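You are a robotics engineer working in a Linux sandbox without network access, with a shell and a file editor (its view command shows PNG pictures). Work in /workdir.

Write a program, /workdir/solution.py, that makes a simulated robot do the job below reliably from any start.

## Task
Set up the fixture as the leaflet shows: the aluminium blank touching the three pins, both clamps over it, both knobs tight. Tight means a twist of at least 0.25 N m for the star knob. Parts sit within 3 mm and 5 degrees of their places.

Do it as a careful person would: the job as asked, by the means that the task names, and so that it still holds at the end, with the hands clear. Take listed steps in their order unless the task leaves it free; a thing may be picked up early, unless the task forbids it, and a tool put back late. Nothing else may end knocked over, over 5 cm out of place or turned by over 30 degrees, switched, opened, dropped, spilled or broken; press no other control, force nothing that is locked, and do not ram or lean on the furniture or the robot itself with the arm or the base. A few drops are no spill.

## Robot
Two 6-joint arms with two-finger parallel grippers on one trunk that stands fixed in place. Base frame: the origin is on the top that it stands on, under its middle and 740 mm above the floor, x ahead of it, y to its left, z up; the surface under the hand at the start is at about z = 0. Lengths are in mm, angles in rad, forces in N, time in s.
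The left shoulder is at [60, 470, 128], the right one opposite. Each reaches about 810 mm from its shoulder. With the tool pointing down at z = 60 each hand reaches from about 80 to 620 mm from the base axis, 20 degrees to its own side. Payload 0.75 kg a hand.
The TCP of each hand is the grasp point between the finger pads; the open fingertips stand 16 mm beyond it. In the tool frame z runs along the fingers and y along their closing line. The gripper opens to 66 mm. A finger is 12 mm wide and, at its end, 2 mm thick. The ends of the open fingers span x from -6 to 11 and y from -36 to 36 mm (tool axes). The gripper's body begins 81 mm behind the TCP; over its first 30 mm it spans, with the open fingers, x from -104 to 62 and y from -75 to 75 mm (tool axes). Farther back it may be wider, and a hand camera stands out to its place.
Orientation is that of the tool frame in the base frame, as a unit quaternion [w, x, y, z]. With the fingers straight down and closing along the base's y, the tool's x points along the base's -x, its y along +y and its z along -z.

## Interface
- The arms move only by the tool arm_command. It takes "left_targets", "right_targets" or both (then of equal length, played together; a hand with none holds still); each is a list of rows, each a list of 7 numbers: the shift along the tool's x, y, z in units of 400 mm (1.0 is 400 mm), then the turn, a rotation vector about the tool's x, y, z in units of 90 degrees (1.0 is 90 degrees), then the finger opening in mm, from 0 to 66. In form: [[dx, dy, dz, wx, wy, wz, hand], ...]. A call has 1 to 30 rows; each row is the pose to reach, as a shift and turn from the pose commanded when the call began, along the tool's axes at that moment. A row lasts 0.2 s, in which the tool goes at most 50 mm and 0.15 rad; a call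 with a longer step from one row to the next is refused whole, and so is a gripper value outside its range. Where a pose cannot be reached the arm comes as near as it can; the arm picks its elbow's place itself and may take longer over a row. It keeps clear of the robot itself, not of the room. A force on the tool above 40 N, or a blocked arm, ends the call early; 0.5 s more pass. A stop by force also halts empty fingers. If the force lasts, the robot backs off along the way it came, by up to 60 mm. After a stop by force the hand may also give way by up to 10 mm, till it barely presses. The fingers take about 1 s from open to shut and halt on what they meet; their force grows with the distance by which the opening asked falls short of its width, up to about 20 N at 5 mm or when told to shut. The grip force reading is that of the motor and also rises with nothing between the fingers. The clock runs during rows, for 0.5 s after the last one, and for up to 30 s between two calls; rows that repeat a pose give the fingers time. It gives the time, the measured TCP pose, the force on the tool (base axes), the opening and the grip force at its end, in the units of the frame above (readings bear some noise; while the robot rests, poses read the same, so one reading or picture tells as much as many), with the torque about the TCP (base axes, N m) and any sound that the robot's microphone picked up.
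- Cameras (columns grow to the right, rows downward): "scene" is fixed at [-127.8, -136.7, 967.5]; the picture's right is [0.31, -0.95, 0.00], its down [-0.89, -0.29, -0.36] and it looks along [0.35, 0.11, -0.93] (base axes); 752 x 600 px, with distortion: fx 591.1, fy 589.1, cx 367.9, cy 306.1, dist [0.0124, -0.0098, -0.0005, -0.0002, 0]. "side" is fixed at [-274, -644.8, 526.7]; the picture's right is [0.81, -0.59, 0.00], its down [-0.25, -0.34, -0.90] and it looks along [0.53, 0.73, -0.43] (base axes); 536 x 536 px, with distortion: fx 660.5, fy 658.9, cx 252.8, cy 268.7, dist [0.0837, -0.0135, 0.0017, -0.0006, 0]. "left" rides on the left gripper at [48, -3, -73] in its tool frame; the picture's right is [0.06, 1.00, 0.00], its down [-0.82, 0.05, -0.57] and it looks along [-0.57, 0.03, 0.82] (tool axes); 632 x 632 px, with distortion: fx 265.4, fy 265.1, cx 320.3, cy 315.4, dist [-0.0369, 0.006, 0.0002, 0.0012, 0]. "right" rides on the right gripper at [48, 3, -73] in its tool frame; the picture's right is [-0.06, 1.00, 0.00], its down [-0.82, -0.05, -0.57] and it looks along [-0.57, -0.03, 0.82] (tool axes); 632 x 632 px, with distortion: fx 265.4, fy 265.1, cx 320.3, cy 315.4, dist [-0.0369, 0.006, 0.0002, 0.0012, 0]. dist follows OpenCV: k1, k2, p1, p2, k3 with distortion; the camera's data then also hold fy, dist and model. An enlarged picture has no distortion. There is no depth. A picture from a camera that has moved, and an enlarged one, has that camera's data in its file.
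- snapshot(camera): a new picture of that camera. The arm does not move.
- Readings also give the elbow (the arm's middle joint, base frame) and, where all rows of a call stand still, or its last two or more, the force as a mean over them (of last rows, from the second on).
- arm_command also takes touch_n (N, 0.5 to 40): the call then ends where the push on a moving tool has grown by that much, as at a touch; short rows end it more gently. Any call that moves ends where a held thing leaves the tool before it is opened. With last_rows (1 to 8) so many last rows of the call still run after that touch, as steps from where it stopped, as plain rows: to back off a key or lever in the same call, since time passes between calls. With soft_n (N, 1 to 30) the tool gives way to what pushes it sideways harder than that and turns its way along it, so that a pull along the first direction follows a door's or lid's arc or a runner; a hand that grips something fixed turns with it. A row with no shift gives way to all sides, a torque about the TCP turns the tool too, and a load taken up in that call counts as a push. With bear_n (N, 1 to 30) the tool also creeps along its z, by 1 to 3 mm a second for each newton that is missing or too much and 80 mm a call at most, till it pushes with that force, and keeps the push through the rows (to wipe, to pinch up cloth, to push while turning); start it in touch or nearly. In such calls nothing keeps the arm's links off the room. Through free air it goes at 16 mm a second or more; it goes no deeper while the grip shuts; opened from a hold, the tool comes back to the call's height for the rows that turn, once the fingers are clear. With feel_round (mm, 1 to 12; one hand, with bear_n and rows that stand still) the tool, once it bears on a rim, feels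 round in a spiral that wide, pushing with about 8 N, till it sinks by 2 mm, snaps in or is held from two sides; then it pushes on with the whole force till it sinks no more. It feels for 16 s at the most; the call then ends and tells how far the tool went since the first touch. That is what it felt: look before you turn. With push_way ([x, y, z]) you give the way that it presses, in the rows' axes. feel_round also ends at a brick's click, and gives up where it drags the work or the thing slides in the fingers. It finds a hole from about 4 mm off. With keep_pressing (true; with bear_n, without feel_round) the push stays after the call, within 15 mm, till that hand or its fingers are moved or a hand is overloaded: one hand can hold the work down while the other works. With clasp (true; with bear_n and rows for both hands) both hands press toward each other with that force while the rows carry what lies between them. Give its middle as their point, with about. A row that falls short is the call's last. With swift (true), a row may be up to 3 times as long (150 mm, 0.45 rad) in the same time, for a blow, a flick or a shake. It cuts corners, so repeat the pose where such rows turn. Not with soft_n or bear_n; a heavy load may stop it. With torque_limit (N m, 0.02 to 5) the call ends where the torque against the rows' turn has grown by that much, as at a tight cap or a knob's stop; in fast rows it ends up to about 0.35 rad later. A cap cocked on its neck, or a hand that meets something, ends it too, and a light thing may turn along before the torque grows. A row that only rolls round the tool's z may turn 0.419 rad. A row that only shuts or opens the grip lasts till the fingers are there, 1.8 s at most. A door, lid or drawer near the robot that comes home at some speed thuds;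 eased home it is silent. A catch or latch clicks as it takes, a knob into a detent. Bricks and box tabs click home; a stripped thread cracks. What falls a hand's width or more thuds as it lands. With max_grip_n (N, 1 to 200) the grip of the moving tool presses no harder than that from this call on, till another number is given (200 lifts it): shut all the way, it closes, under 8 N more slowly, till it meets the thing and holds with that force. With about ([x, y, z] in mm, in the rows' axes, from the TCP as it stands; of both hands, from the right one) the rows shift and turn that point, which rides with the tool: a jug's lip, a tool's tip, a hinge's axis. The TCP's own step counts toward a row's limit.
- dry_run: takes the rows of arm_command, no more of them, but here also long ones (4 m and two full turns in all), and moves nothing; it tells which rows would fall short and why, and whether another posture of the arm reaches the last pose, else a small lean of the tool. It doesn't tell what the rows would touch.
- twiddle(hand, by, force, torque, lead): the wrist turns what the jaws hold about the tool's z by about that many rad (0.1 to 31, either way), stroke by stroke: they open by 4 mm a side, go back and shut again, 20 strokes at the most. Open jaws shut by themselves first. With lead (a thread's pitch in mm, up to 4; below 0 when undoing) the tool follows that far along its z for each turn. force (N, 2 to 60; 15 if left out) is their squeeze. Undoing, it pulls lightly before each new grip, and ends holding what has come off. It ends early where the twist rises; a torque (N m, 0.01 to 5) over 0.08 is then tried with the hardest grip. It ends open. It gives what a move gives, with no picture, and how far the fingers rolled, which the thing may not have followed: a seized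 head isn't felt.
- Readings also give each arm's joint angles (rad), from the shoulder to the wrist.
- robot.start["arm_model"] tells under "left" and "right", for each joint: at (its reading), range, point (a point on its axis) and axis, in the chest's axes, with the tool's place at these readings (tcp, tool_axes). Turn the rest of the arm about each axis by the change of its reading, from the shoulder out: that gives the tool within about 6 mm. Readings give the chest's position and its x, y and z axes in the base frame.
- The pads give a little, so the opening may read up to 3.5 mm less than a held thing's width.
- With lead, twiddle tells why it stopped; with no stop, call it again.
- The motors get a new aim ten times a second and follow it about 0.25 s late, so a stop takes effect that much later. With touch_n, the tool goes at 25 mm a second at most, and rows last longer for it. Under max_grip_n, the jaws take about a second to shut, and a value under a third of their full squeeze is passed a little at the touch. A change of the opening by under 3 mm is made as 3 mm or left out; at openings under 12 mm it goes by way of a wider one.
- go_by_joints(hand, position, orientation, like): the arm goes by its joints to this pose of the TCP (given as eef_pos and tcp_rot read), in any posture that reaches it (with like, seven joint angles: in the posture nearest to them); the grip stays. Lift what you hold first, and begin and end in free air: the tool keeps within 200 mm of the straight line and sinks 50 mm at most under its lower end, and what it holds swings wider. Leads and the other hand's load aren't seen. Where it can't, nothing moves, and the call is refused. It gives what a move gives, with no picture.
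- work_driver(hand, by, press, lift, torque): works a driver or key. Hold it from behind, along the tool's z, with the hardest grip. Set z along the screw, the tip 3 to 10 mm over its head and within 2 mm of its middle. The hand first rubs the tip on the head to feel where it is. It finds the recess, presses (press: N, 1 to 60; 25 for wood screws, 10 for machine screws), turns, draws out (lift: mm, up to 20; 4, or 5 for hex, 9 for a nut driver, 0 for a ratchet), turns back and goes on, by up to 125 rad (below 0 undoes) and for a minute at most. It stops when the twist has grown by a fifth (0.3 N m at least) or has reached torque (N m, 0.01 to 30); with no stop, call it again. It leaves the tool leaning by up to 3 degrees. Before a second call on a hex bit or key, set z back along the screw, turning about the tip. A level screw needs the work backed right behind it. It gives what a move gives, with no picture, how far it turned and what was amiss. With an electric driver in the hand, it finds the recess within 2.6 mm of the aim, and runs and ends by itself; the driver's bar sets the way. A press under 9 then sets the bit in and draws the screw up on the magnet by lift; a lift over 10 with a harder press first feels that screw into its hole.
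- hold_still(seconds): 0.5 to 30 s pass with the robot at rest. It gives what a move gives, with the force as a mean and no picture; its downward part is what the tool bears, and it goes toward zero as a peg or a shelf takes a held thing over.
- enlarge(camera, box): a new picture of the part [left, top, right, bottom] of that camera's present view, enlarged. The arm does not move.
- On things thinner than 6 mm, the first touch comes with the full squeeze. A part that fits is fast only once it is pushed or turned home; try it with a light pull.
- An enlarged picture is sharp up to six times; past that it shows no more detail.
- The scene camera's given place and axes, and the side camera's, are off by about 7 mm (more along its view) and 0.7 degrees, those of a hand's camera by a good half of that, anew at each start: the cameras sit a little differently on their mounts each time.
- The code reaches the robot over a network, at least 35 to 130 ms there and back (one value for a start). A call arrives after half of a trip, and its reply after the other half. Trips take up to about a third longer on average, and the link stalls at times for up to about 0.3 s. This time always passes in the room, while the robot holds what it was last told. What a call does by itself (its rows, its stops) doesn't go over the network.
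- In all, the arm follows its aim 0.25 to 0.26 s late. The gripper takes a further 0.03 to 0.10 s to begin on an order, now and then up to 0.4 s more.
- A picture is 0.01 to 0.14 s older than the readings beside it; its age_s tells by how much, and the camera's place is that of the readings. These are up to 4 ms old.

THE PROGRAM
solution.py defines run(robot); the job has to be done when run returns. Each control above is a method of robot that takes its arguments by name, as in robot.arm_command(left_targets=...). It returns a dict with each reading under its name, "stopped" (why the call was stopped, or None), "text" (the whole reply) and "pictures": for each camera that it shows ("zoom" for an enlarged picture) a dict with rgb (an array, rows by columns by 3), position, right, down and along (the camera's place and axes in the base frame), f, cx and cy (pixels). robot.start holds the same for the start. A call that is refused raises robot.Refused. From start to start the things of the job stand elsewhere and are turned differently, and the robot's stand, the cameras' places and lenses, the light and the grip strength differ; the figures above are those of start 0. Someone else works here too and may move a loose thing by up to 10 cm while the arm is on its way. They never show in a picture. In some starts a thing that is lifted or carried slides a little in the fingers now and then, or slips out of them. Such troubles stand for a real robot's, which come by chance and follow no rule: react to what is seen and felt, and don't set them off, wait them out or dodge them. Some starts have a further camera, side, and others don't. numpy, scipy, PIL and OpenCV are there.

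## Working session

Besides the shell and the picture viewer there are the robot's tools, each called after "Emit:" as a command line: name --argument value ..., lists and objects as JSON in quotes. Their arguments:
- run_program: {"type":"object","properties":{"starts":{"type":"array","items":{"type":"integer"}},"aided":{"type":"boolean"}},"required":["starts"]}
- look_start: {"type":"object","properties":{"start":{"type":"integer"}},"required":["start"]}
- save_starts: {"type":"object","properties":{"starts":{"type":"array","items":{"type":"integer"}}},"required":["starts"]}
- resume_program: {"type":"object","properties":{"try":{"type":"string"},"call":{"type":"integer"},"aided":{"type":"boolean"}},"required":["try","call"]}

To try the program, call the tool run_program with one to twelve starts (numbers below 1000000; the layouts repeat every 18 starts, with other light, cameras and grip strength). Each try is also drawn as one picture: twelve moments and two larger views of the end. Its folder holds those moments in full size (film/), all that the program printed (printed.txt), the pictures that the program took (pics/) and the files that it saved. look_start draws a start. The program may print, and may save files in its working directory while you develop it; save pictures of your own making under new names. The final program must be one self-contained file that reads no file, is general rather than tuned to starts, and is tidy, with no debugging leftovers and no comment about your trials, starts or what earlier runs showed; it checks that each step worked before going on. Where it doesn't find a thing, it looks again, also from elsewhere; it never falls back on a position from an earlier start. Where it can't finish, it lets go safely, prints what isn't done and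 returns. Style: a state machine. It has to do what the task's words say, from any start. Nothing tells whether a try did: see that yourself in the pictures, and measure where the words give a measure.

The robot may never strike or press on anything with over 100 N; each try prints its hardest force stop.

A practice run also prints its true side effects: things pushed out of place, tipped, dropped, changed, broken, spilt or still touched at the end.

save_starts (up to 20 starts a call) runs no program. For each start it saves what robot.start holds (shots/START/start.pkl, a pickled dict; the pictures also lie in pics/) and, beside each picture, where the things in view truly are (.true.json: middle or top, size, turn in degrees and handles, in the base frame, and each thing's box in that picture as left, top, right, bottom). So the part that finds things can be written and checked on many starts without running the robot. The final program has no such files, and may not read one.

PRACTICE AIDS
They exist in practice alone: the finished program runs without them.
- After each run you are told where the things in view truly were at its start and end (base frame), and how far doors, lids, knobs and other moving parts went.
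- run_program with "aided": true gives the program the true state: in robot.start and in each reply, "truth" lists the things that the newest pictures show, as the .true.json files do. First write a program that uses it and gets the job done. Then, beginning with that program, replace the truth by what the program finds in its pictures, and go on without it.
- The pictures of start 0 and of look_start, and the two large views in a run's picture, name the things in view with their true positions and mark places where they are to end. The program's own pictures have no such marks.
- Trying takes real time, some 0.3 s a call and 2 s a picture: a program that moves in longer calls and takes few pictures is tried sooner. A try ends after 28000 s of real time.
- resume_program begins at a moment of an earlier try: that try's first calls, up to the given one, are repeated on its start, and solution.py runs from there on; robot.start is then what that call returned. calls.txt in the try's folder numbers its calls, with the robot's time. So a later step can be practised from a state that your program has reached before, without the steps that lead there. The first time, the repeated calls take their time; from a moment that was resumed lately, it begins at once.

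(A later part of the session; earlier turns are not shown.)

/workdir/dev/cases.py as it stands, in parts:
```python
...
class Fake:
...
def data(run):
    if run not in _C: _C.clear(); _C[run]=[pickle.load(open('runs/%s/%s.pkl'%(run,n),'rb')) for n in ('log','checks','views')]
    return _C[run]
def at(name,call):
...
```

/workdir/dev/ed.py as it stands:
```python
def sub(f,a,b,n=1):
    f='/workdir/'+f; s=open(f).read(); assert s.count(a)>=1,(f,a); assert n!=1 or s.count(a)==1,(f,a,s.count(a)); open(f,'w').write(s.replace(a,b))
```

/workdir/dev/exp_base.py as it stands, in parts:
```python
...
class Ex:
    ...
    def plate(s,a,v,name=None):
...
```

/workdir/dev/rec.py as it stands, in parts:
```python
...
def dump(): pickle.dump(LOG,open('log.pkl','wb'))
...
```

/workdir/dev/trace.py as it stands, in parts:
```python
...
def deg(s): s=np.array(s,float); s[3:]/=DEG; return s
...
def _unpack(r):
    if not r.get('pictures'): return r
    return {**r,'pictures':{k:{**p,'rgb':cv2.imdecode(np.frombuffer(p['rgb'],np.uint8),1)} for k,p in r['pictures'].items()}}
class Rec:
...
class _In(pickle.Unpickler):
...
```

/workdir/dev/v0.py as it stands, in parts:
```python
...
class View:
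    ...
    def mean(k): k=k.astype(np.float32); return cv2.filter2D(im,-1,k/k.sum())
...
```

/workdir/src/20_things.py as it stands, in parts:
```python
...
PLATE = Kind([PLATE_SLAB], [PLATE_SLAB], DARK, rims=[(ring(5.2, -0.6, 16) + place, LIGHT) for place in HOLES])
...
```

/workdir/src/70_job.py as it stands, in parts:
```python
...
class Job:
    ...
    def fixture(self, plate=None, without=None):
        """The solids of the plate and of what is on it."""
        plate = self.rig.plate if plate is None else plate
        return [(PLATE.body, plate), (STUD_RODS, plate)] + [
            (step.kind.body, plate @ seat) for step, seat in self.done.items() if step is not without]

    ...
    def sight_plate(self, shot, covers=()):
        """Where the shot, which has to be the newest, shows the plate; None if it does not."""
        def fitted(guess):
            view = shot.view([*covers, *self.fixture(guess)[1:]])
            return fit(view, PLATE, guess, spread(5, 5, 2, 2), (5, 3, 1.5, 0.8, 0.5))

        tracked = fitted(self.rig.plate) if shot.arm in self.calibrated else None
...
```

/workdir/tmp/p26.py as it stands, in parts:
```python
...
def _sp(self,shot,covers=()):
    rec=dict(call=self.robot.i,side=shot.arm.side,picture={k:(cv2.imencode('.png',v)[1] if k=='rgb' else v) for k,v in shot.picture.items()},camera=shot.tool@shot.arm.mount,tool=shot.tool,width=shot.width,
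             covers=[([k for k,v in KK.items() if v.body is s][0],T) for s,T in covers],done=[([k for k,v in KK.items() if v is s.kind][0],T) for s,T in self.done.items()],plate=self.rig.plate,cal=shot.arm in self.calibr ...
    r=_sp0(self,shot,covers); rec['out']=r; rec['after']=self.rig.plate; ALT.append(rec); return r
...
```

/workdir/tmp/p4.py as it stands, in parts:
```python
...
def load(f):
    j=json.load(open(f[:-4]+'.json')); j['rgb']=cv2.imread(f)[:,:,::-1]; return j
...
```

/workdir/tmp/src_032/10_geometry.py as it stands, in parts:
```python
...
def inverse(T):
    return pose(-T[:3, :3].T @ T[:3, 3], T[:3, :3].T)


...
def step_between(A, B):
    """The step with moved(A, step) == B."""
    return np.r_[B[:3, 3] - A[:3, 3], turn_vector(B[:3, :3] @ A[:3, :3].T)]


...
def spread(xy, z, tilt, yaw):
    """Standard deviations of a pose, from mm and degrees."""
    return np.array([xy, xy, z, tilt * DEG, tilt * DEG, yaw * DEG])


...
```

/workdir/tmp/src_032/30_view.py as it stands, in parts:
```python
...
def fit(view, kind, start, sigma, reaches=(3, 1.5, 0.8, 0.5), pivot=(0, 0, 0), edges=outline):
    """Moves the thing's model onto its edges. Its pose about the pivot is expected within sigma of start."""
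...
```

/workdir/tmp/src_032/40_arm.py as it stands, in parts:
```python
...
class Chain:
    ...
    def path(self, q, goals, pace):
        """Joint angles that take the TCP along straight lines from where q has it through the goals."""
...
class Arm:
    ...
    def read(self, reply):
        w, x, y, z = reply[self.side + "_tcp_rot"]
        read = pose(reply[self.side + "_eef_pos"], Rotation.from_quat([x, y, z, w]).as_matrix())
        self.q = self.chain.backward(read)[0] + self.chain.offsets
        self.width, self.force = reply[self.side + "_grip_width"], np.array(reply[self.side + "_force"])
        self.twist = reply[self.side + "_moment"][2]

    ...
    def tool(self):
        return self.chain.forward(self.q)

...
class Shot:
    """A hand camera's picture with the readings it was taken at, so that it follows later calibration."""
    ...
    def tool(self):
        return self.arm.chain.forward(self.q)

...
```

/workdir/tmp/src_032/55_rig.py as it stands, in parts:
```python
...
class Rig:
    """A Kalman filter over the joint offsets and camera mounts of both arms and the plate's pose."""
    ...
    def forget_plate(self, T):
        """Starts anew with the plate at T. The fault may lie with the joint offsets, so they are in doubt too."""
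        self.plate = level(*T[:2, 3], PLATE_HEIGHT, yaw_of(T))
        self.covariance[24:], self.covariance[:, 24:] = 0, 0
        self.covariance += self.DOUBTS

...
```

View /workdir/tmp/g.png

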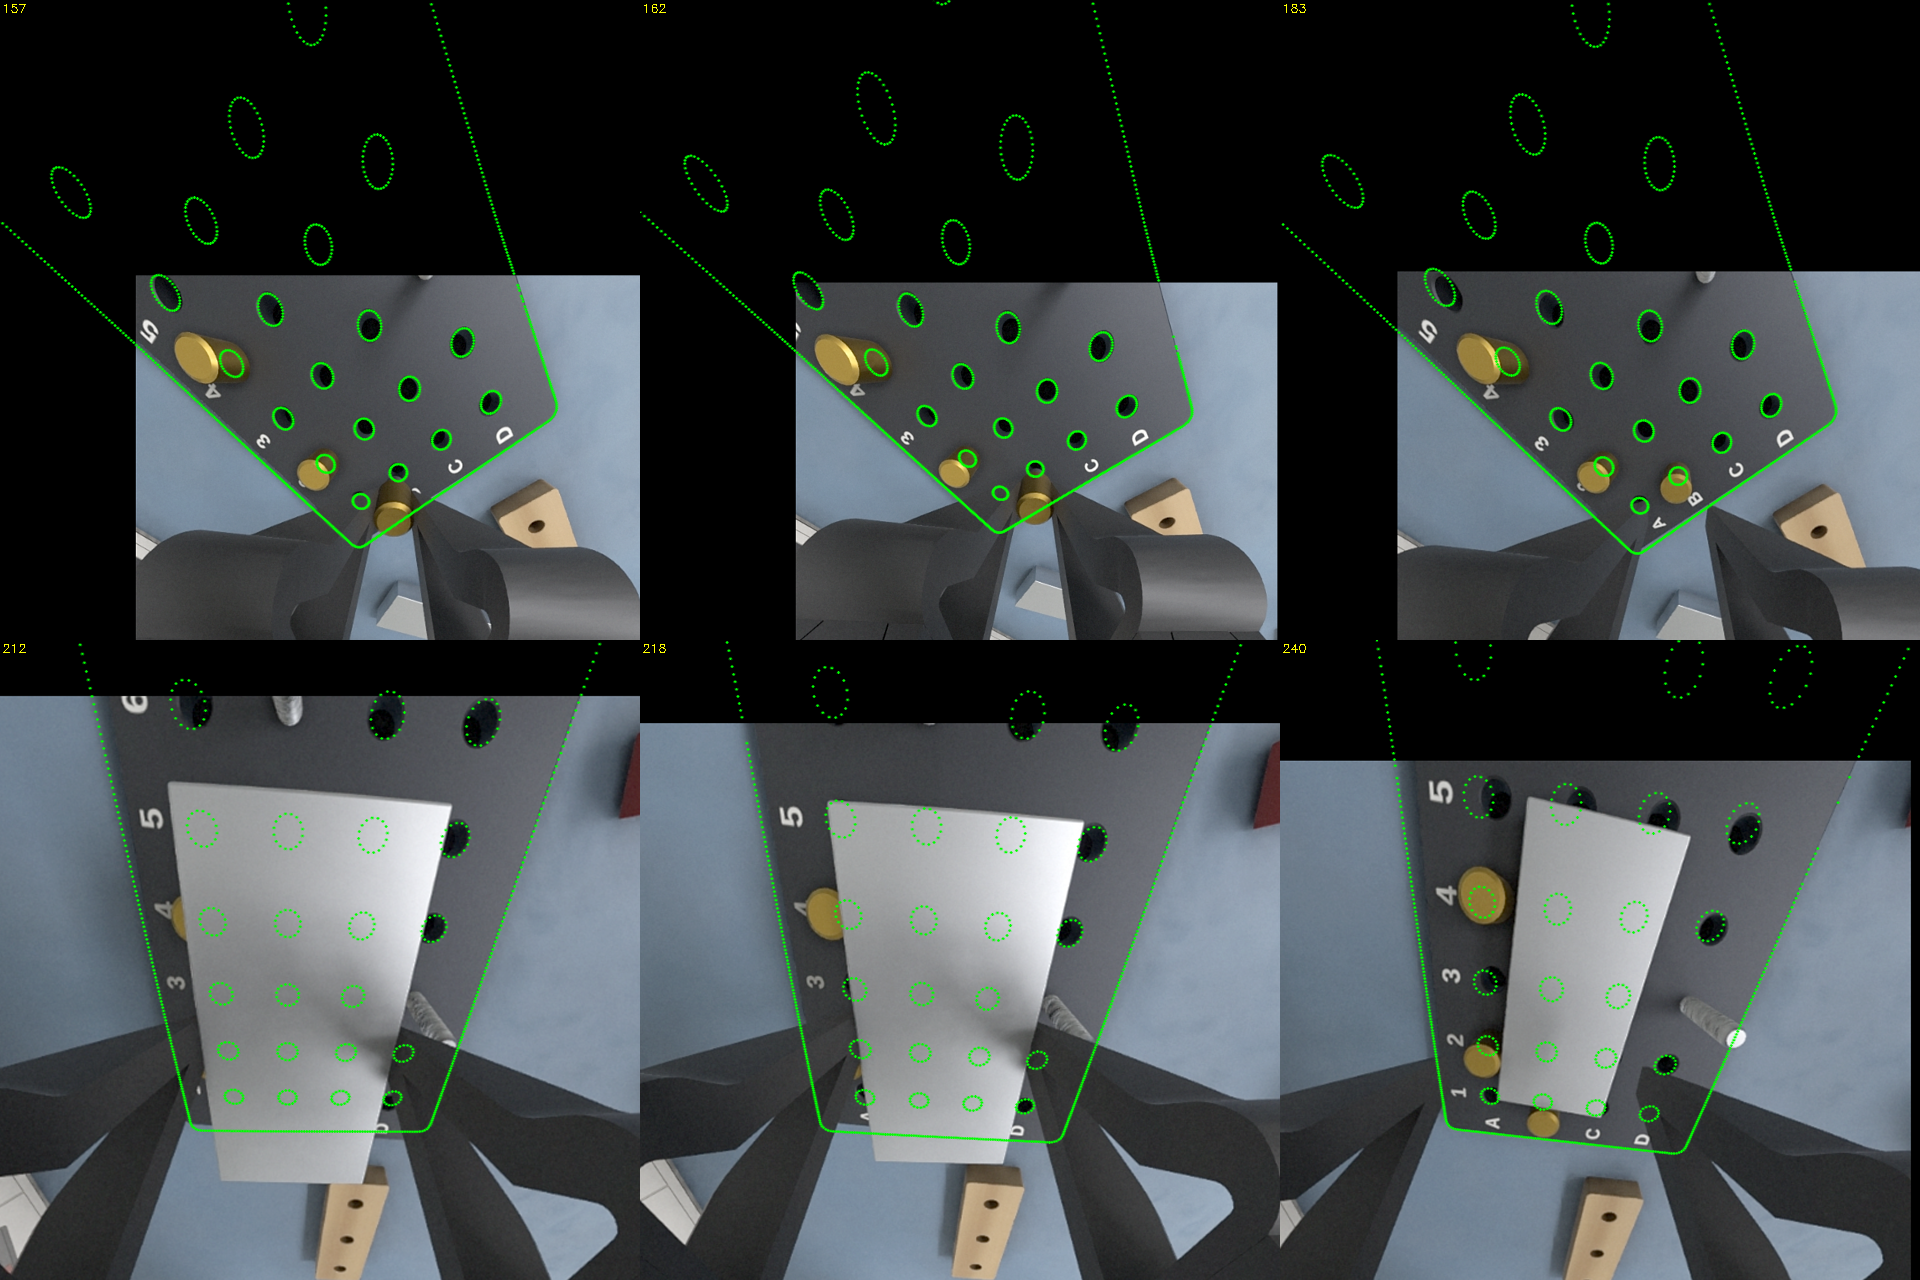

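```bash
cd /workdir && cat > tmp/s5.py <<'EOF'
import glob,re,numpy as np,sys
allr=[]
for f in sorted(glob.glob('runs/02[2-8]_start*/out.txt')+glob.glob('runs/03[1-9]_start*/out.txt')):
    t=open(f).read()
    if '== NEXT' not in t: continue
    t=t[t.index('== NEXT'):]
    rows=[]
    for m in re.finditer(r'\[(\d+)\]  plate ([\d.]+) (\d+) \[([^\]]*)\]',t):
        v=np.array(m.group(4).split(),float); rows.append((int(m.group(1)),float(m.group(2)),int(m.group(3)),np.abs(v[:3]).max(),np.abs(v[3:5]).max(),abs(v[5])))
    no=len(re.findall('no plate',t)); R=np.array(rows); allr+=rows
    bad=[r for r in rows if r[1]<0.7 or r[4]>1.2]
    if bad or no: print(f.split('/')[1],'n',len(rows),'no',no,'med %.2f'%np.median(R[:,1]),' '.join('%d:%.2f/%d/%.1f/%.1f'%r[:5] for r in bad[:7]))
A=np.array(allr); print(len(A),np.percentile(A[:,1],[1,5,25,50]),np.percentile(A[:,3],[50,95,99]),np.percentile(A[:,4],[50,95,99]))
EOF
python3 tmp/s5.py; du -sh runs; df -h /workdir | tail -1
```

```text
022_start20 n 50 no 3 med 0.82 
022_start27 n 53 no 0 med 0.86 491:0.63/244/0.7/0.1 501:0.62/240/0.7/0.0 510:0.62/237/0.6/0.1 515:0.61/241/0.5/0.2 522:0.62/235/0.4/0.1 531:0.61/239/0.8/0.1 536:0.63/237/0.5/0.1
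022_start28 n 52 no 1 med 0.81 298:0.60/358/2.1/0.6 450:0.65/290/0.5/0.1
022_start40 n 51 no 2 med 0.85 534:0.64/220/1.2/0.0 540:0.65/217/0.8/0.0 549:0.65/220/0.6/0.1 556:0.64/216/0.4/0.1 564:0.63/217/0.5/0.2 572:0.62/213/0.6/0.2
023_start41 n 52 no 0 med 0.79 322:0.65/367/1.0/0.3 324:0.65/370/0.4/0.3 345:0.66/387/0.4/0.4 560:0.68/430/0.4/0.3 639:0.65/246/0.4/0.3 645:0.68/297/0.6/0.2
023_start52 n 44 no 8 med 0.84 331:0.61/268/0.6/0.1 335:0.63/270/0.9/0.1 515:0.64/310/0.5/0.2 542:0.61/292/0.5/0.2
023_start68 n 46 no 7 med 0.88 507:0.62/300/1.5/0.2
024_start10 n 59 no 12 med 0.88 692:0.76/88/2.8/1.9 700:0.67/85/2.8/0.2 705:0.85/178/3.9/1.4 729:0.81/207/5.5/1.4 766:0.83/177/3.8/1.3
024_start12 n 18 no 0 med 0.90 379:0.65/336/0.3/0.2
024_start15 n 18 no 0 med 0.78 197:0.65/565/4.4/2.4 631:0.64/383/1.2/0.7 636:0.65/380/0.9/0.5 659:0.65/369/1.0/0.3
024_start17 n 65 no 10 med 0.87 639:0.81/134/5.9/1.5 644:0.63/183/6.0/0.7 687:0.75/130/6.4/1.7 702:0.88/125/2.2/1.3
024_start24 n 59 no 1 med 0.84 929:0.62/227/0.8/0.5
024_start31 n 49 no 4 med 0.81 917:0.63/265/1.3/0.6 945:0.64/306/1.4/0.8 985:0.68/284/0.2/0.2 993:0.69/279/0.2/0.1 1003:0.69/283/0.4/0.2
024_start54 n 53 no 0 med 0.87 574:0.68/318/1.0/0.2
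024_start9 n 68 no 12 med 0.84 602:0.69/331/1.1/0.1 658:0.94/183/2.2/1.9 671:0.91/147/1.9/1.8 677:0.68/144/3.8/1.4
025_start72 n 49 no 3 med 0.79 519:0.66/337/0.4/0.0 523:0.62/325/0.6/0.5 618:0.62/301/0.7/0.2 621:0.69/322/0.1/0.3 621:0.69/321/0.1/0.3 621:0.68/322/0.1/0.3 621:0.69/325/0.1/0.3
025_start73 n 53 no 0 med 0.84 409:0.84/162/1.1/1.3
025_start78 n 53 no 0 med 0.84 620:0.72/272/0.6/1.4
025_start81 n 54 no 0 med 0.84 547:0.69/225/0.2/0.1
025_start84 n 48 no 6 med 0.86 455:0.66/329/0.5/0.2 483:0.63/334/1.1/0.6
025_start86 n 47 no 7 med 0.83 292:0.64/207/1.8/2.8 635:0.64/348/0.7/0.1 686:0.69/295/0.8/0.8 693:0.65/271/0.7/0.3 700:0.69/276/0.4/0.3 706:0.69/285/0.3/0.3 712:0.69/275/0.3/0.3
025_start88 n 50 no 2 med 0.79 332:0.61/270/0.8/0.1 536:0.64/290/0.4/0.2 542:0.62/278/0.3/0.0 552:0.64/286/0.2/0.3 560:0.62/292/0.6/0.2 568:0.62/284/0.3/0.1 574:0.60/291/0.3/0.0
026_start74 n 54 no 0 med 0.87 486:0.68/320/0.4/0.4 507:0.68/322/0.9/0.4 513:0.68/322/0.2/0.3 522:0.68/327/0.2/0.1 527:0.68/324/0.2/0.3
026_start76 n 53 no 0 med 0.85 528:0.68/332/0.5/0.9 532:0.67/324/0.5/0.4 562:0.61/223/0.8/0.1 572:0.62/226/0.7/0.1 578:0.62/216/0.7/0.0 585:0.63/220/0.8/0.1 593:0.61/220/0.3/0.1
026_start77 n 52 no 0 med 0.84 255:0.69/332/0.7/0.5 529:0.65/306/0.7/0.3
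026_start80 n 15 no 3 med 0.86 262:0.78/200/3.4/1.9 326:0.74/208/1.9/2.2 333:0.85/181/1.0/2.1 395:0.68/213/1.1/1.8 399:0.63/249/0.6/1.9 412:0.62/259/1.3/0.3
026_start83 n 52 no 0 med 0.85 532:0.60/207/1.5/0.5
026_start90 n 53 no 0 med 0.83 507:0.69/267/0.5/0.2 568:0.66/244/0.3/0.1 575:0.69/290/0.4/0.3
028_start202 n 52 no 0 med 0.84 493:0.67/300/0.8/0.5 510:0.68/322/1.8/0.3 522:0.63/225/1.0/0.2 532:0.62/233/0.9/0.0 543:0.62/233/0.8/0.2 551:0.58/231/0.8/0.1 557:0.62/230/0.4/0.1
028_start203 n 52 no 0 med 0.85 542:0.60/330/0.7/0.2 548:0.68/296/0.5/0.6
028_start204 n 54 no 0 med 0.84 293:0.77/257/0.6/1.4 313:0.69/287/0.6/0.7 536:0.63/223/1.3/0.3
028_start206 n 53 no 0 med 0.91 531:0.69/275/0.5/0.6
028_start207 n 54 no 0 med 0.82 544:0.68/240/1.4/0.2 591:0.66/283/1.2/0.6
028_start208 n 53 no 1 med 0.84 388:0.69/303/0.9/0.0 410:0.60/313/0.3/0.2 417:0.54/303/1.3/0.6 425:0.52/313/0.5/0.1 437:0.53/293/1.0/0.5 446:0.54/290/0.4/0.1 453:0.51/293/0.6/0.1
031_start302 n 56 no 0 med 0.88 457:0.65/320/0.8/0.1 464:0.58/339/0.5/0.1 473:0.57/342/0.3/0.1 479:0.59/332/0.2/0.1 486:0.57/336/0.4/0.1 493:0.55/343/0.4/0.0 500:0.50/347/1.8/0.6
031_start304 n 51 no 1 med 0.78 491:0.64/255/1.1/1.1 496:0.60/249/0.9/0.8 509:0.69/288/0.6/0.7
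031_start306 n 52 no 1 med 0.81 328:0.67/273/1.5/0.2 331:0.69/277/1.0/0.1
031_start310 n 53 no 0 med 0.86 490:0.69/340/0.5/0.4 523:0.62/218/0.7/0.1 530:0.63/224/0.9/0.2 538:0.61/220/0.5/0.1 544:0.62/233/0.5/0.1 555:0.62/224/0.6/0.0 564:0.62/224/0.5/0.1
032_start311 n 52 no 0 med 0.80 545:0.69/278/0.4/0.1 563:0.63/337/0.8/0.2 570:0.69/299/0.7/0.3
032_start315 n 54 no 0 med 0.85 431:0.68/339/1.2/0.1 517:0.69/256/0.6/0.0 538:0.67/250/0.4/0.1
032_start318 n 54 no 0 med 0.84 417:0.57/353/0.7/0.1 425:0.55/350/0.4/0.3 430:0.55/352/0.7/0.1 436:0.57/347/0.4/0.1 444:0.56/343/0.7/0.1 450:0.57/351/0.4/0.1 460:0.54/350/0.5/0.6
032_start320 n 48 no 5 med 0.87 66:0.65/543/0.5/0.2 94:0.69/565/0.6/0.1 422:0.78/331/3.8/1.3 448:0.50/332/4.3/1.0 456:0.56/365/2.8/1.0 463:0.54/355/1.0/0.7 470:0.57/361/0.9/0.6
033_start333 n 52 no 0 med 0.83 581:0.68/292/1.0/0.1 589:0.61/251/1.0/0.2 597:0.62/251/1.6/0.1 609:0.61/241/0.7/0.1 619:0.61/235/0.5/0.2 624:0.61/238/0.5/0.0 632:0.62/247/0.6/0.1
033_start335 n 54 no 0 med 0.84 492:0.69/315/0.8/0.2 647:0.68/226/1.1/0.4
033_start336 n 53 no 0 med 0.87 472:0.59/340/0.6/0.1 479:0.64/343/0.6/0.2 488:0.63/336/0.7/0.1 495:0.60/343/0.6/0.1 500:0.60/345/0.8/0.1 505:0.61/344/0.3/0.1 511:0.60/338/0.2/0.1
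033_start338 n 63 no 0 med 0.88 703:0.62/321/0.3/0.2 710:0.57/345/0.3/0.2 721:0.57/348/0.3/0.1 729:0.56/347/0.3/0.1 735:0.56/342/0.5/0.2 741:0.54/350/0.4/0.1 751:0.53/349/0.4/0.1
033_start341 n 13 no 6 med 0.77 157:0.64/566/1.3/2.8 162:0.84/510/1.2/2.8 183:0.59/582/2.7/3.1 212:0.66/206/1.2/2.6 240:0.58/308/5.1/6.0 266:0.51/159/1.8/2.2 269:0.51/185/5.1/4.3
4423 [0.6  0.71 0.81 0.85] [0.4 1.2 2.2] [0.2 0.6 1. ]
14G	runs
/dev/vda        252G   18G   65G  21% /
```

```bash
cd /workdir && cat > dev/plates.py <<'EOF'
# replays the plate sightings of traced runs through the filter: python3 dev/plates.py TAG GLOB...
exec(open('/workdir/dev/cases.py').read())
import re
def state(blob,L):
    rec=Rec(Fake()); u=_In(io.BytesIO(zlib.decompress(blob))); u.robot=rec
    u.persistent_load=lambda p,f=u.persistent_load: None if p[0]=='pic' else f(p)
    return u.load()
class _In2(_In):
    def persistent_load(s,p): return None if p[0]=='pic' else _In.persistent_load(s,p)
def state(blob):
    u=_In2(io.BytesIO(zlib.decompress(blob))); u.robot=None; return u.load()
res={}
for run in sorted(r for g in sys.argv[2:] for r in glob.glob('runs/'+g)):
    run=run.split('/')[1]
    if not os.path.exists('runs/%s/log.pkl'%run): continue
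    L,C,V=data(run); t=open('runs/%s/out.txt'%run).read()
    if '== NEXT' not in t: continue
    first=[c for c in C if c[1]=='next'][0][0]
    calls=sorted({int(m.group(1)) for m in re.finditer(r'\[(\d+)\]  (?:plate |no plate)',t) if int(m.group(1))>first})
    J,s,v=at(run,first+1); rows=[]
    for call in calls:
        _,name,blob=[c for c in C if c[0]<call][-1]; S=state(blob)
        i=call
        while L[i][0]!='snapshot': i-=1
        side=L[i][1]['camera']; arm=[a for a in J.arms if a.side==side][0]; arm.read([l[2] for l in L[:i] if l[0]=='arm_command'][-1])
        s=Shot.__new__(Shot); s.arm,s.q,s.width=arm,arm.q,arm.width; s.picture=_unpack(L[i][2])['pictures'][side]
        J.done=S['done']; cov=[]
        if name=='seat': cov=[(S['step'].kind.body,s.tool@S['held'])]
        elif name in('verify','tighten'): cov=[(S['step'].kind.body,J.rig.plate@S['left_at'])]
        got=[]; pred=inverse(s.tool)@J.rig.plate; forgot=[]
        J.rig.see_plate=lambda arm,seen:(got.append(seen),_sp(J.rig,arm,seen))[1]
        J.rig.forget_plate=lambda *a:(forgot.append(1),Rig.forget_plate(J.rig,*a))[1]
        before=J.rig.plate.copy(); tool=s.tool
        r=J.sight_plate(s,cov)
        if r is None: rows.append((call,name,None)); continue
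        d=deg(step_between(before,got[-1].pose))
        rows.append((call,name,got[-1].score,got[-1].count,d,len(forgot)))
    res[run]=rows
    ok=[r for r in rows if r[2] is not None]
    bad=[r for r in ok if np.abs(r[4][:3]).max()>2.5 or np.abs(r[4][3:5]).max()>1.3 or r[5]]
    print(run,'n',len(rows),'no',len(rows)-len(ok),'mean %.3f'%np.mean([r[2] for r in ok]),' '.join('%d:%.2f/%d/%.1f/%.1f%s'%(r[0],r[2],r[3],np.abs(r[4][:3]).max(),np.abs(r[4][3:5]).max(),'F'*r[5]) for r in bad[:7]),flush=True)
pickle.dump(res,open('/workdir/tmp/plates_%s.pkl'%sys.argv[1],'wb'))
EOF
rm -rf tmp/src_033; cp -r src tmp/src_033
time python3 dev/plates.py old '033_start341' '032_start320' '025_start86' '026_start80' '024_start17' '024_start9' '024_start10' '024_start15'
```

```text
024_start10 n 71 no 14 mean 0.854 663:0.86/211/4.7/0.9 692:0.76/88/2.8/1.9 700:0.67/85/2.8/0.2 705:0.84/178/4.0/1.4 713:0.72/87/3.3/0.5 729:0.82/207/5.5/1.4F 753:0.68/80/2.1/1.6
024_start15 n 18 no 1 mean 0.796 225:0.73/160/1.5/1.4
024_start17 n 75 no 13 mean 0.866 619:0.95/114/6.2/1.0 621:0.97/136/6.4/0.6 637:0.93/196/2.7/0.3 639:0.81/134/5.9/1.5F 652:0.98/173/15.0/1.3 657:0.86/352/6.1/0.3 659:0.79/183/2.6/0.7
024_start9 n 73 no 12 mean 0.840 658:0.94/183/2.2/1.9 671:0.91/147/1.8/1.8 677:0.67/144/3.8/1.4
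025_start86 n 47 no 1 mean 0.788 292:0.64/206/1.8/2.8F 295:0.87/235/2.3/2.8F
026_start80 n 18 no 0 mean 0.879 161:0.96/472/27.2/0.4F 262:0.78/199/3.5/1.9 271:0.80/201/1.3/1.3 326:0.74/203/1.6/1.6 333:0.80/192/0.5/1.4 395:0.91/279/30.2/1.8F
032_start320 n 46 no 7 mean 0.820 422:0.78/330/3.8/1.3F 456:0.52/326/4.1/1.0
033_start341 n 19 no 8 mean 0.748 157:0.64/566/1.3/2.8F 162:0.84/510/1.2/2.8F 183:0.59/582/2.7/3.1F 212:0.67/205/1.2/2.7F 240:0.56/301/5.1/6.0F
real	1m5.287s
user	1m4.888s
sys	0m0.811s
```

```bash
cd /workdir && grep -n "def spread" -A4 src/10_geometry.py && python3 - <<'EOF'
exec(open('/workdir/dev/ed.py').read())
sub('src/70_job.py','''        def fitted(guess):
            view = shot.view([*covers, *self.fixture(guess)[1:]])
            return fit(view, PLATE, guess, spread(5, 5, 2, 2), (5, 3, 1.5, 0.8, 0.5))
''','''        def fitted(guess):
            return fit_plate(shot.view([*covers, *self.fixture(guess)[1:]]), guess)
''')
open('/workdir/src/50_plate.py','a').write('''

def fit_plate(view, guess):
    """The plate's pose near the guess. A far search may catch on a shadow's edge, so near ones compete with it."""
    free, flat, far, near = spread(5, 5, 2, 2), spread(5, 0.01, 0.001, 2), (5, 3), (1.5, 0.8, 0.5)
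    starts = [guess] + [fit(view, PLATE, guess, sigma, far).pose for sigma in (flat, free)]
    R=[fit(view, PLATE, T, free, near) for T in starts]
    ALT.append([(r.score,r.count,deg(step_between(guess,r.pose))) for r in R])
    return max(R, key=lambda seen: seen.score)
ALT=[]
''')
EOF
cat >> dev/plates.py <<'EOF'
EOF
sed -i 's/        rows.append((call,name,got\[-1\].score,got\[-1\].count,d,len(forgot)))/        rows.append((call,name,got[-1].score,got[-1].count,d,len(forgot),list(globals().get("ALT",[])))); globals().get("ALT",[]).clear()/' dev/plates.py
time python3 dev/plates.py new '033_start341' '032_start320' '025_start86' '026_start80' '024_start17' '024_start9' '024_start10' '024_start15'
```

```text
92:def spread(xy, z, tilt, yaw):
93-    """Standard deviations of a pose, from mm and degrees."""
94-    return np.array([xy, xy, z, tilt * DEG, tilt * DEG, yaw * DEG])
95-
96-
024_start10 n 71 no 12 mean 0.859 663:0.86/211/4.7/0.9 692:0.80/88/6.8/1.7 700:0.70/86/4.5/0.5 705:0.87/178/3.8/1.4 713:0.79/89/7.9/1.8 729:0.86/209/4.5/0.8 753:0.76/83/10.1/2.4
024_start15 n 18 no 0 mean 0.805 
024_start17 n 75 no 12 mean 0.863 610:0.83/189/5.9/1.0 619:0.96/113/9.6/1.4 621:0.98/135/9.6/1.2 637:0.95/200/2.7/0.4 639:0.83/134/5.7/1.3 644:0.84/189/2.4/3.8F 646:0.61/241/12.5/2.5
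024_start9 n 73 no 12 mean 0.845 485:0.88/202/2.6/0.1 658:0.94/183/2.3/1.9 671:0.92/154/1.8/1.8 677:0.73/143/5.4/2.5
025_start86 n 47 no 1 mean 0.793 
026_start80 n 18 no 0 mean 0.881 161:0.96/473/27.9/0.4F 262:0.77/202/3.8/2.0 271:0.80/200/1.4/1.4 326:0.75/203/1.7/1.7 333:0.80/192/0.6/1.4 395:0.91/279/30.2/1.7F
032_start320 n 46 no 0 mean 0.796 470:0.58/366/2.3/1.2F
033_start341 n 19 no 0 mean 0.827 374:0.89/185/2.7/0.3
real	1m43.064s
user	1m42.895s
sys	0m0.520s
```

```bash
cd /workdir && python3 - <<'EOF'
import pickle,numpy as np
np.set_printoptions(precision=1,suppress=True,linewidth=200)
R=pickle.load(open('tmp/plates_new.pkl','rb'))
for run,lo,hi in (('032_start320',410,480),('024_start17',600,660),('024_start10',655,760),('033_start341',150,300)):
    print(run)
    for r in R[run]:
        if lo<=r[0]<=hi and r[2] is not None: print(' ',r[0],r[1],'F'*r[5],' | '.join('%.2f/%d %s'%a for a in r[6][0]))
EOF
sed -n '/^\[41[0-9]\]/,/^\[48[0-9]\]/p' runs/032_start320/out.txt | cut -c1-160 | head -60
```

```text
032_start320
  422 verify  0.91/317 [-0.1  0.2 -0.4 -0.1 -0.3 -0.2] | 0.92/318 [-0.1  0.2 -0.4 -0.1 -0.3 -0.2] | 0.78/334 [-1.9  0.5  4.  -1.3  0.9 -1. ]
  426 tighten  0.63/340 [ 0.5 -0.4 -0.3  0.1 -0.  -0. ] | 0.63/340 [ 0.5 -0.4 -0.3  0.1 -0.  -0. ] | 0.63/340 [ 0.5 -0.4 -0.3  0.1 -0.  -0. ]
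  435 tighten  0.58/343 [ 0.5  0.1 -0.1 -0.1  0.   0.1] | 0.49/348 [ 1.7 -0.5  0.6 -0.2  0.7  0.9] | 0.55/351 [ 2.6 -0.3  0.7 -0.2  0.9  0.5]
  442 tighten  0.56/344 [ 0.4 -0.1 -0.2 -0.1 -0.   0. ] | 0.52/346 [ 0.7 -0.1 -0.1 -0.2  0.2  0.3] | 0.53/355 [ 2.5 -0.6  0.6 -0.2  0.9  0.4]
  448 tighten  0.58/352 [ 0.4  0.1  0.  -0.1 -0.1 -0. ] | 0.55/364 [ 2.5  0.3  0.2 -0.2  1.1  0.4] | 0.56/366 [ 2.6  0.5  0.1 -0.3  1.1  0.3]
  456 tighten  0.57/352 [ 0.4  0.2 -0.  -0.1 -0.  -0.1] | 0.55/367 [ 2.5  0.2  0.3 -0.2  1.   0.3] | 0.55/366 [ 2.5  0.2  0.3 -0.2  1.   0.3]
  463 tighten  0.59/350 [ 0.  -0.2  0.  -0.1 -0.  -0.1] | 0.55/360 [ 2.1  0.1  0.1 -0.3  1.1  0.2] | 0.56/360 [ 2.1  0.1  0.1 -0.3  1.1  0.3]
  470 tighten F 0.57/355 [ 0.1 -0.1 -0.  -0.  -0.  -0.1] | 0.58/366 [ 2.3  0.3 -0.1 -0.2  1.2  0.3] | 0.58/366 [ 2.3  0.3 -0.1 -0.2  1.2  0.4]
  475 tighten  0.59/356 [-0.1  0.2  0.1 -0.1 -0.  -0.1] | 0.57/355 [-0.1  0.1  0.2 -0.1 -0.  -0.1] | 0.57/355 [-0.1  0.   0.2 -0.  -0.  -0.1]
  479 tighten  0.51/342 [-1.2  0.3  0.6 -0.2 -0.5  0.2] | 0.63/341 [-2.3 -0.6  0.4  0.3 -1.2 -0.4] | 0.63/342 [-2.3 -0.6  0.4  0.3 -1.2 -0.4]
024_start17
  605 verify  0.83/332 [-0.2 -0.3 -0.1 -0.1 -0.3  0.1] | 0.82/330 [-0.2 -0.4 -0.1 -0.1 -0.3  0.1] | 0.83/332 [-0.2 -0.3 -0.1 -0.1 -0.3  0.1]
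  608 survey  0.88/368 [-1.7 -0.2  0.3 -0.2 -0.2  0.1] | 0.88/367 [-1.7 -0.2  0.3 -0.2 -0.2  0.1] | 0.88/367 [-1.7 -0.2  0.3 -0.2 -0.2  0.1]
  610 survey  0.77/188 [-0.7  0.   1.   0.3  0.9 -0. ] | 0.80/187 [-0.8 -0.4  1.6  0.1  0.7 -0. ] | 0.83/189 [-0.6 -2.6  5.9 -1.   0.8 -0. ]
  612 survey  0.85/171 [ 0.7  0.9 -1.9  0.  -0.2 -0.1] | 0.85/171 [ 0.7  0.9 -1.8 -0.  -0.2 -0.1] | 0.86/171 [ 0.7  1.  -2.   0.  -0.3 -0.1]
  614 survey  0.71/119 [-2.9  0.8  0.8  0.6 -1.7  0.4] | 0.89/114 [-1.5  2.2 -0.  -0.8 -0.  -0.5] | 0.88/117 [-1.5  2.3 -0.2 -0.8 -0.2 -0.4]
  617 survey  0.92/344 [-2.4 -1.1 -1.4 -0.3 -0.1  0. ] | 0.92/342 [-2.4 -1.1 -1.4 -0.3 -0.1  0. ] | 0.92/342 [-2.4 -1.1 -1.4 -0.3 -0.1  0. ]
  619 survey  0.69/119 [ 0.6 -0.6 -2.   0.9 -0.6  0.4] | 0.95/114 [-3.  -3.8 -6.3 -0.3  0.9 -0. ] | 0.96/113 [-3.3 -6.3 -9.6 -1.4  0.4  0. ]
  621 survey  0.98/134 [-0.1 -6.7 -3.9 -0.6 -0.2 -0.3] | 0.97/135 [ 0.1 -7.2 -4.3 -0.7 -0.3 -0.3] | 0.98/135 [ 1.1 -9.6 -7.4 -1.2  0.1 -0.5]
  633 survey  0.83/23 [ 0.5  0.7 -0.6 -0.1 -0.1 -0.2] | 0.90/21 [-5.2  0.8 -0.2 -0.  -0.3  0.6] | 0.90/21 [-4.6 -0.6 -1.3 -0.2 -0.5  0.7]
  635 survey  0.94/316 [ 0.1 -0.6 -0.9 -0.3 -0.2 -0. ] | 0.94/316 [ 0.1 -0.6 -0.9 -0.3 -0.2 -0. ] | 0.94/316 [ 0.1 -0.6 -0.9 -0.3 -0.3 -0. ]
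  637 survey  0.95/200 [ 1.1 -2.7 -2.  -0.4 -0.2 -0.1] | 0.95/200 [ 1.1 -2.8 -2.  -0.4 -0.2 -0.1] | 0.95/200 [ 1.2 -2.8 -2.1 -0.5 -0.3 -0.2]
  639 survey  0.80/132 [-0.1 -5.7 -7.2  1.5 -1.8  1.3] | 0.83/134 [-2.  -4.5 -5.7  1.3 -0.7  0. ] | 0.81/135 [-1.7 -5.3 -7.1  1.7 -0.6  0.1]
  644 survey F 0.67/21 [ 0.3 -0.1  0.2  0.1  0.1  0. ] | 1.00/18 [-2.8 -1.  -0.   0.  -0.   0.8] | 1.00/18 [-2.8 -1.  -0.1  0.1 -0.   0.8]
  646 survey  0.14/259 [-0.4 -1.3 -2.1  0.5  0.1 -0.4] | 0.42/248 [-5.4 -4.8 -8.1  2.7  0.8  1.2] | 0.61/241 [ -5.8  -5.  -12.5   2.5   2.    1.9]
  648 survey  0.09/327 [ 1.   0.7  1.9 -1.  -0.9  0.2] | 0.84/311 [-2.3 -4.9 -2.4 -0.5 -0.1 -0.2] | 0.84/311 [-2.3 -4.9 -2.4 -0.5 -0.2 -0.2]
  650 survey  0.86/239 [ 2.  -2.7 -2.6  0.3 -0.8 -0.3] | 0.86/239 [ 2.  -2.7 -2.6  0.3 -0.8 -0.3] | 0.86/239 [ 2.  -2.7 -2.7  0.4 -0.8 -0.3]
  652 survey  0.98/186 [ 1.9  0.6 -1.7 -0.5 -1.  -0.2] | 0.98/186 [ 1.8  0.5 -1.6 -0.5 -1.  -0.2] | 0.97/186 [ 1.8  0.5 -1.7 -0.5 -1.  -0.2]
  654 survey  0.94/127 [ 1.7  1.  -0.  -1.2 -0.4 -0.8] | 0.93/125 [ 1.8  1.2 -0.5 -1.3 -0.6 -0.9] | 0.93/125 [ 1.9  1.2 -1.  -1.7 -0.8 -1. ]
  657 survey  0.87/361 [-0.5 -0.8  0.5 -0.3 -0.3 -0. ] | 0.87/361 [-0.5 -0.8  0.5 -0.3 -0.3 -0. ] | 0.87/361 [-0.6 -0.8  0.5 -0.3 -0.4 -0. ]
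  659 survey  0.78/185 [ 0.8 -0.4  1.8  0.3  0.6 -0. ] | 0.78/185 [ 0.8 -0.4  1.8  0.2  0.7 -0. ] | 0.80/187 [ 1.2 -2.6  6.6 -0.8  1.5  0. ]
024_start10
  661 survey  0.91/254 [-1.1 -0.7 -1.   0.1 -0.1 -0. ] | 0.91/254 [-1.1 -0.7 -1.   0.1 -0.1 -0. ] | 0.92/254 [-1.1 -0.7 -1.   0.1 -0.1 -0. ]
  663 survey  0.86/211 [-1.5 -3.7 -4.7 -0.9 -0.1  0.1] | 0.85/211 [-1.5 -3.5 -4.5 -0.9 -0.   0.1] | 0.85/213 [-1.5 -4.7 -6.3 -0.8 -0.7  0.2]
  670 survey  0.86/35 [ 0.1  2.3 -1.4 -0.3 -0.3 -0.1] | 1.00/33 [ 1.7 -3.3  0.1  0.  -0.1  0.1] | 1.00/34 [ 0.9 -2.   1.6  0.3  0.   0.1]
  672 survey  0.98/245 [-0.3  0.4 -0.3  0.  -0.8 -0.1] | 0.98/245 [-0.3  0.4 -0.3  0.  -0.8 -0.1] | 0.98/245 [-0.3  0.4 -0.3  0.  -0.8 -0.1]
  674 survey  0.85/119 [ 1.8 -0.4 -2.4 -0.3  1.   0.1] | 0.84/119 [ 1.8 -0.4 -2.5 -0.3  0.9  0.1] | 0.85/119 [ 1.9 -0.3 -2.6 -0.3  0.9  0.1]
  692 survey  0.65/74 [ 0.8  0.7 -0.7  0.   1.   0.4] | 0.63/73 [ 1.6 -0.4 -0.5 -0.6  0.6 -0.2] | 0.69/74 [ 0.3  1.2 -0.8  0.4  1.9  0.8]
  694 survey  0.89/371 [ 0.2  0.4 -0.1  0.  -0.3  0.2] | 0.89/371 [ 0.2  0.4 -0.1  0.  -0.3  0.2] | 0.89/371 [ 0.2  0.4 -0.1  0.  -0.3  0.2]
  696 survey  0.91/259 [ 0.7 -1.  -0.1 -0.1 -0.7 -0.1] | 0.91/259 [ 0.7 -1.  -0.1 -0.1 -0.7 -0.1] | 0.91/259 [ 0.7 -1.  -0.1 -0.1 -0.8 -0.1]
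  700 survey  0.96/74 [ 3.3 -3.3 -0.6  0.4  0.2  0.2] | 0.95/76 [ 4.4 -3.7 -1.8  0.3  0.   0.1] | 0.96/76 [ 4.  -3.5 -1.7  0.7  0.1  0.3]
  705 survey  0.65/37 [ 2.6  0.   1.1  0.3  0.1 -0.3] | 0.97/35 [-1.7 -3.6 -0.1  0.   0.2 -0.1] | 0.97/35 [-2.3 -2.1  0.7  0.4  0.3 -0.1]
  707 survey  0.88/359 [ 0.1 -0.5  0.1  0.1 -0.3  0.1] | 0.88/359 [ 0.1 -0.5  0.1  0.1 -0.3  0.1] | 0.88/359 [ 0.1 -0.5  0.1  0.1 -0.3  0.1]
  709 survey  0.88/286 [ 0.8 -0.  -0.6 -0.3  0.2 -0.1] | 0.88/286 [ 0.8 -0.  -0.6 -0.3  0.2 -0.1] | 0.88/286 [ 0.8 -0.  -0.6 -0.3  0.2 -0.1]
  711 survey  0.90/173 [ 1.8  0.1 -1.8 -0.4  0.6 -0.1] | 0.89/173 [ 1.8  0.1 -1.8 -0.4  0.6 -0.1] | 0.90/172 [ 1.9  0.1 -1.9 -0.4  0.6 -0.1]
  713 survey  0.72/87 [ 0.9  3.3 -1.9  0.5 -0.2  0.3] | 0.74/87 [ 1.1  3.9 -2.5  0.6 -0.3  0.4] | 0.79/89 [ 2.4  7.9 -6.1  1.8 -1.   0.9]
  718 survey  0.61/74 [ 0.9  0.2 -0.9 -0.1  0.8  0.3] | 0.61/74 [ 1.   0.2 -0.9 -0.1  0.7  0.3] | 0.60/73 [ 0.1 -0.   0.1  0.5  1.6  0.8]
  720 survey  0.97/248 [-0.6  0.1  0.4  0.  -0.4 -0.1] | 0.97/248 [-0.6  0.1  0.5  0.  -0.4 -0.1] | 0.97/248 [-0.7  0.1  0.4  0.  -0.4 -0.1]
  722 survey  0.85/117 [ 1.3  1.  -1.2 -0.3  0.8  0. ] | 0.85/117 [ 1.3  1.  -1.2 -0.3  0.8  0. ] | 0.85/117 [ 1.3  1.  -1.3 -0.3  0.8  0. ]
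  727 survey  0.59/74 [ 1.2  0.2 -0.9  0.3  0.4  0.5] | 0.61/74 [ 1.3  0.1 -0.8  0.2  0.3  0.4] | 0.65/74 [0.1 0.1 0.4 1.1 1.5 1.2]
  729 survey  0.86/209 [-0.4 -3.5 -4.5 -0.8 -0.3  0.3] | 0.86/209 [-0.4 -3.4 -4.5 -0.8 -0.3  0.3] | 0.79/206 [-1.2 -5.  -6.2 -1.6  0.5 -0.5]
  753 survey  1.00/31 [ 0.8 -1.2  1.   0.2  0.2  0. ] | 1.00/31 [ 1.3 -2.2  0.   0.  -0.1 -0.1] | 1.00/31 [ 0.8 -1.2  1.   0.2  0.1  0. ]
  755 survey  0.90/373 [-0.   0.6 -0.1  0.2 -0.2  0. ] | 0.90/374 [-0.   0.6 -0.1  0.2 -0.2  0. ] | 0.90/373 [-0.   0.6 -0.1  0.2 -0.2  0. ]
  757 survey  0.91/258 [ 1.1 -0.3 -0.4 -0.  -0.8  0. ] | 0.91/258 [ 1.2 -0.3 -0.4 -0.  -0.8  0. ] | 0.92/258 [ 1.1 -0.3 -0.4 -0.  -0.9  0. ]
033_start341
  157 seat  0.82/566 [-0.4 -0.5  0.7  0.2  0.2 -0. ] | 0.82/567 [-0.4 -0.5  0.7  0.2  0.2 -0. ] | 0.64/565 [-0.8 -0.3  1.1  1.6 -3.   0.4]
  162 seat  0.84/530 [-0.1 -0.2  0.5  0.2 -0.1  0. ] | 0.84/530 [-0.1 -0.2  0.5  0.2 -0.1  0. ] | 0.84/530 [-0.1 -0.2  0.5  0.2 -0.1  0. ]
  183 verify  0.81/589 [-0.3 -0.1  0.4 -0.1  0.2 -0. ] | 0.81/589 [-0.3 -0.1  0.4 -0.1  0.2 -0. ] | 0.59/583 [-1.3 -0.1  2.7  0.3 -3.3 -0.1]
  212 seat  0.78/209 [ 0.9 -0.7  1.5  0.  -1.  -0. ] | 0.78/209 [ 0.9 -0.7  1.5  0.  -1.  -0. ] | 0.78/209 [ 0.9 -0.7  1.5  0.  -1.1 -0. ]
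  218 seat  0.82/208 [ 0.7 -0.1  0.8 -0.  -0.5  0.1] | 0.81/209 [ 0.7 -0.1  0.8 -0.  -0.4  0.1] | 0.81/209 [ 0.7 -0.1  0.8 -0.  -0.5  0.1]
  240 verify  0.74/294 [ 0.7 -0.3  0.7 -0.2  0.4  0.1] | 0.71/294 [ 0.6 -0.3  0.7 -0.1  0.3  0. ] | 0.73/292 [ 0.5 -1.2  1.   0.3  0.1 -0. ]
  266 seat  0.75/171 [-0.4 -0.   0.4  0.3 -1.  -0. ] | 0.82/171 [ 0.3  0.4  0.1  0.2 -0.   0. ] | 0.76/173 [-0.4 -0.   0.4  0.3 -1.1 -0. ]
  269 seat  0.82/190 [ 0.7  0.2 -0.   0.   0.   0. ] | 0.82/181 [ 0.7  0.2 -0.   0.  -0.   0. ] | 0.82/191 [ 0.7  0.2 -0.   0.  -0.   0. ]
  296 verify  0.79/359 [0.3 0.4 0.1 0.1 0.1 0. ] | 0.80/358 [0.3 0.4 0.1 0.1 0.1 0. ] | 0.80/358 [0.3 0.4 0.1 0.1 0.1 0. ]
[410]  settle 6 [-0.6 -0.3 -0.7]
[415]  press 5 [ 0.9 -1.3 -1.5] strain 3.1 F [ 0.1 -3.2  0.9]
[418]  press 3 [ 0.8 -0.5  2.7] strain 6.0 F [ 1.9  2.3 14.9]
[421] == VERIFY knob tight on D3 right t=668
[422]  plate 0.78 331 [-1.9  0.4  3.8 -1.3  0.6 -0.9]
[422]  seated knob tight on D3 0.52 share 0.09 [ 0.5 -0.5  4.7  0.1  0.4  0. ] z 36.7 True
[422] == TIGHTEN knob tight on D3 right t=668
[426]  no plate
[427]  settle 1 [-0.1  1.   0.8]
[430]  settle 3 [0.1 0.4 0.1]
[432]  roll 5.20 -> 2.84 twist 0.15 w 32.1 [-2.5 -9.   1.8]
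[434]  roll -5.24 -> -2.39 twist -0.06 w 55.0 [ 0.4 -1.8  0.5]
[435]  no plate
[437]  settle 2 [ 0.1 -0.4  0. ]
[439]  roll 5.23 -> 2.84 twist 0.15 w 31.9 [ 0.7 -2.6  1.6]
[441]  roll -5.25 -> -2.40 twist -0.08 w 55.0 [-1.3 -2.7 -1.1]
[442]  no plate
[443]  settle 1 [-0.1 -0.4 -1.1]
[445]  roll 5.24 -> 2.84 twist 0.13 w 32.1 [ 3.7  4.6 -0.3]
[447]  roll -5.24 -> -2.40 twist -0.03 w 55.2 [ 3.2  3.1 -0.8]
[448]  plate 0.50 332 [ 3.4 -2.  -4.3  1.  -0.9  0.5]
[451]  settle 3 [-0.2 -0.5 -0.6]
[453]  roll 5.26 -> 2.85 twist 0.11 w 32.1 [-2.1 -2.8 -0.5]
[455]  roll -5.23 -> -2.38 twist -0.09 w 55.2 [0.5 3.  0.6]
[456]  plate 0.56 365 [ 2.8 -0.4 -1.   0.   1.   0.5]
[458]  settle 2 [-0.3 -0.5  0.1]
[460]  roll 5.26 -> 2.84 twist 0.07 w 31.9 [-3.7 -4.4  0.2]
[462]  roll -5.22 -> -2.37 twist -0.04 w 55.0 [-2.4 -4.4  0.8]
[463]  plate 0.54 355 [ 0.8 -0.2 -1.  -0.   0.7  0.2]
[465]  settle 2 [-0.5 -0.4 -1. ]
[467]  roll 5.23 -> 2.83 twist 0.08 w 32.1 [-1.6  1.8 -1. ]
[469]  roll -5.23 -> -2.39 twist -0.03 w 55.2 [ 0.1  1.9 -1.5]
[470]  plate 0.57 361 [ 0.6 -0.3 -0.9  0.   0.6  0.2]
[470]  settle 0 [ 0.1  0.  -0.3]
[472]  roll 5.24 -> 2.84 twist 0.10 w 32.1 [-1.1  0.6 -0.5]
[474]  roll -5.24 -> -2.40 twist -0.08 w 55.0 [-0.5 -1.3 -1.7]
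[475]  plate 0.57 355 [ 0.2  0.  -0.8  0.   0.5  0.1]
[475]  settle 0 [ 0.6 -0.3  1. ]
[477] STOPPED stopped in row 6 (right hand): the torque grew by the amount asked; the commanded pose is now the measured one
[479]  plate 0.63 338 [-2.1 -0.6 -0.5  0.3 -0.8 -0.3]
[481]  settle 2 [-0.2  0.2 -0.3]
```

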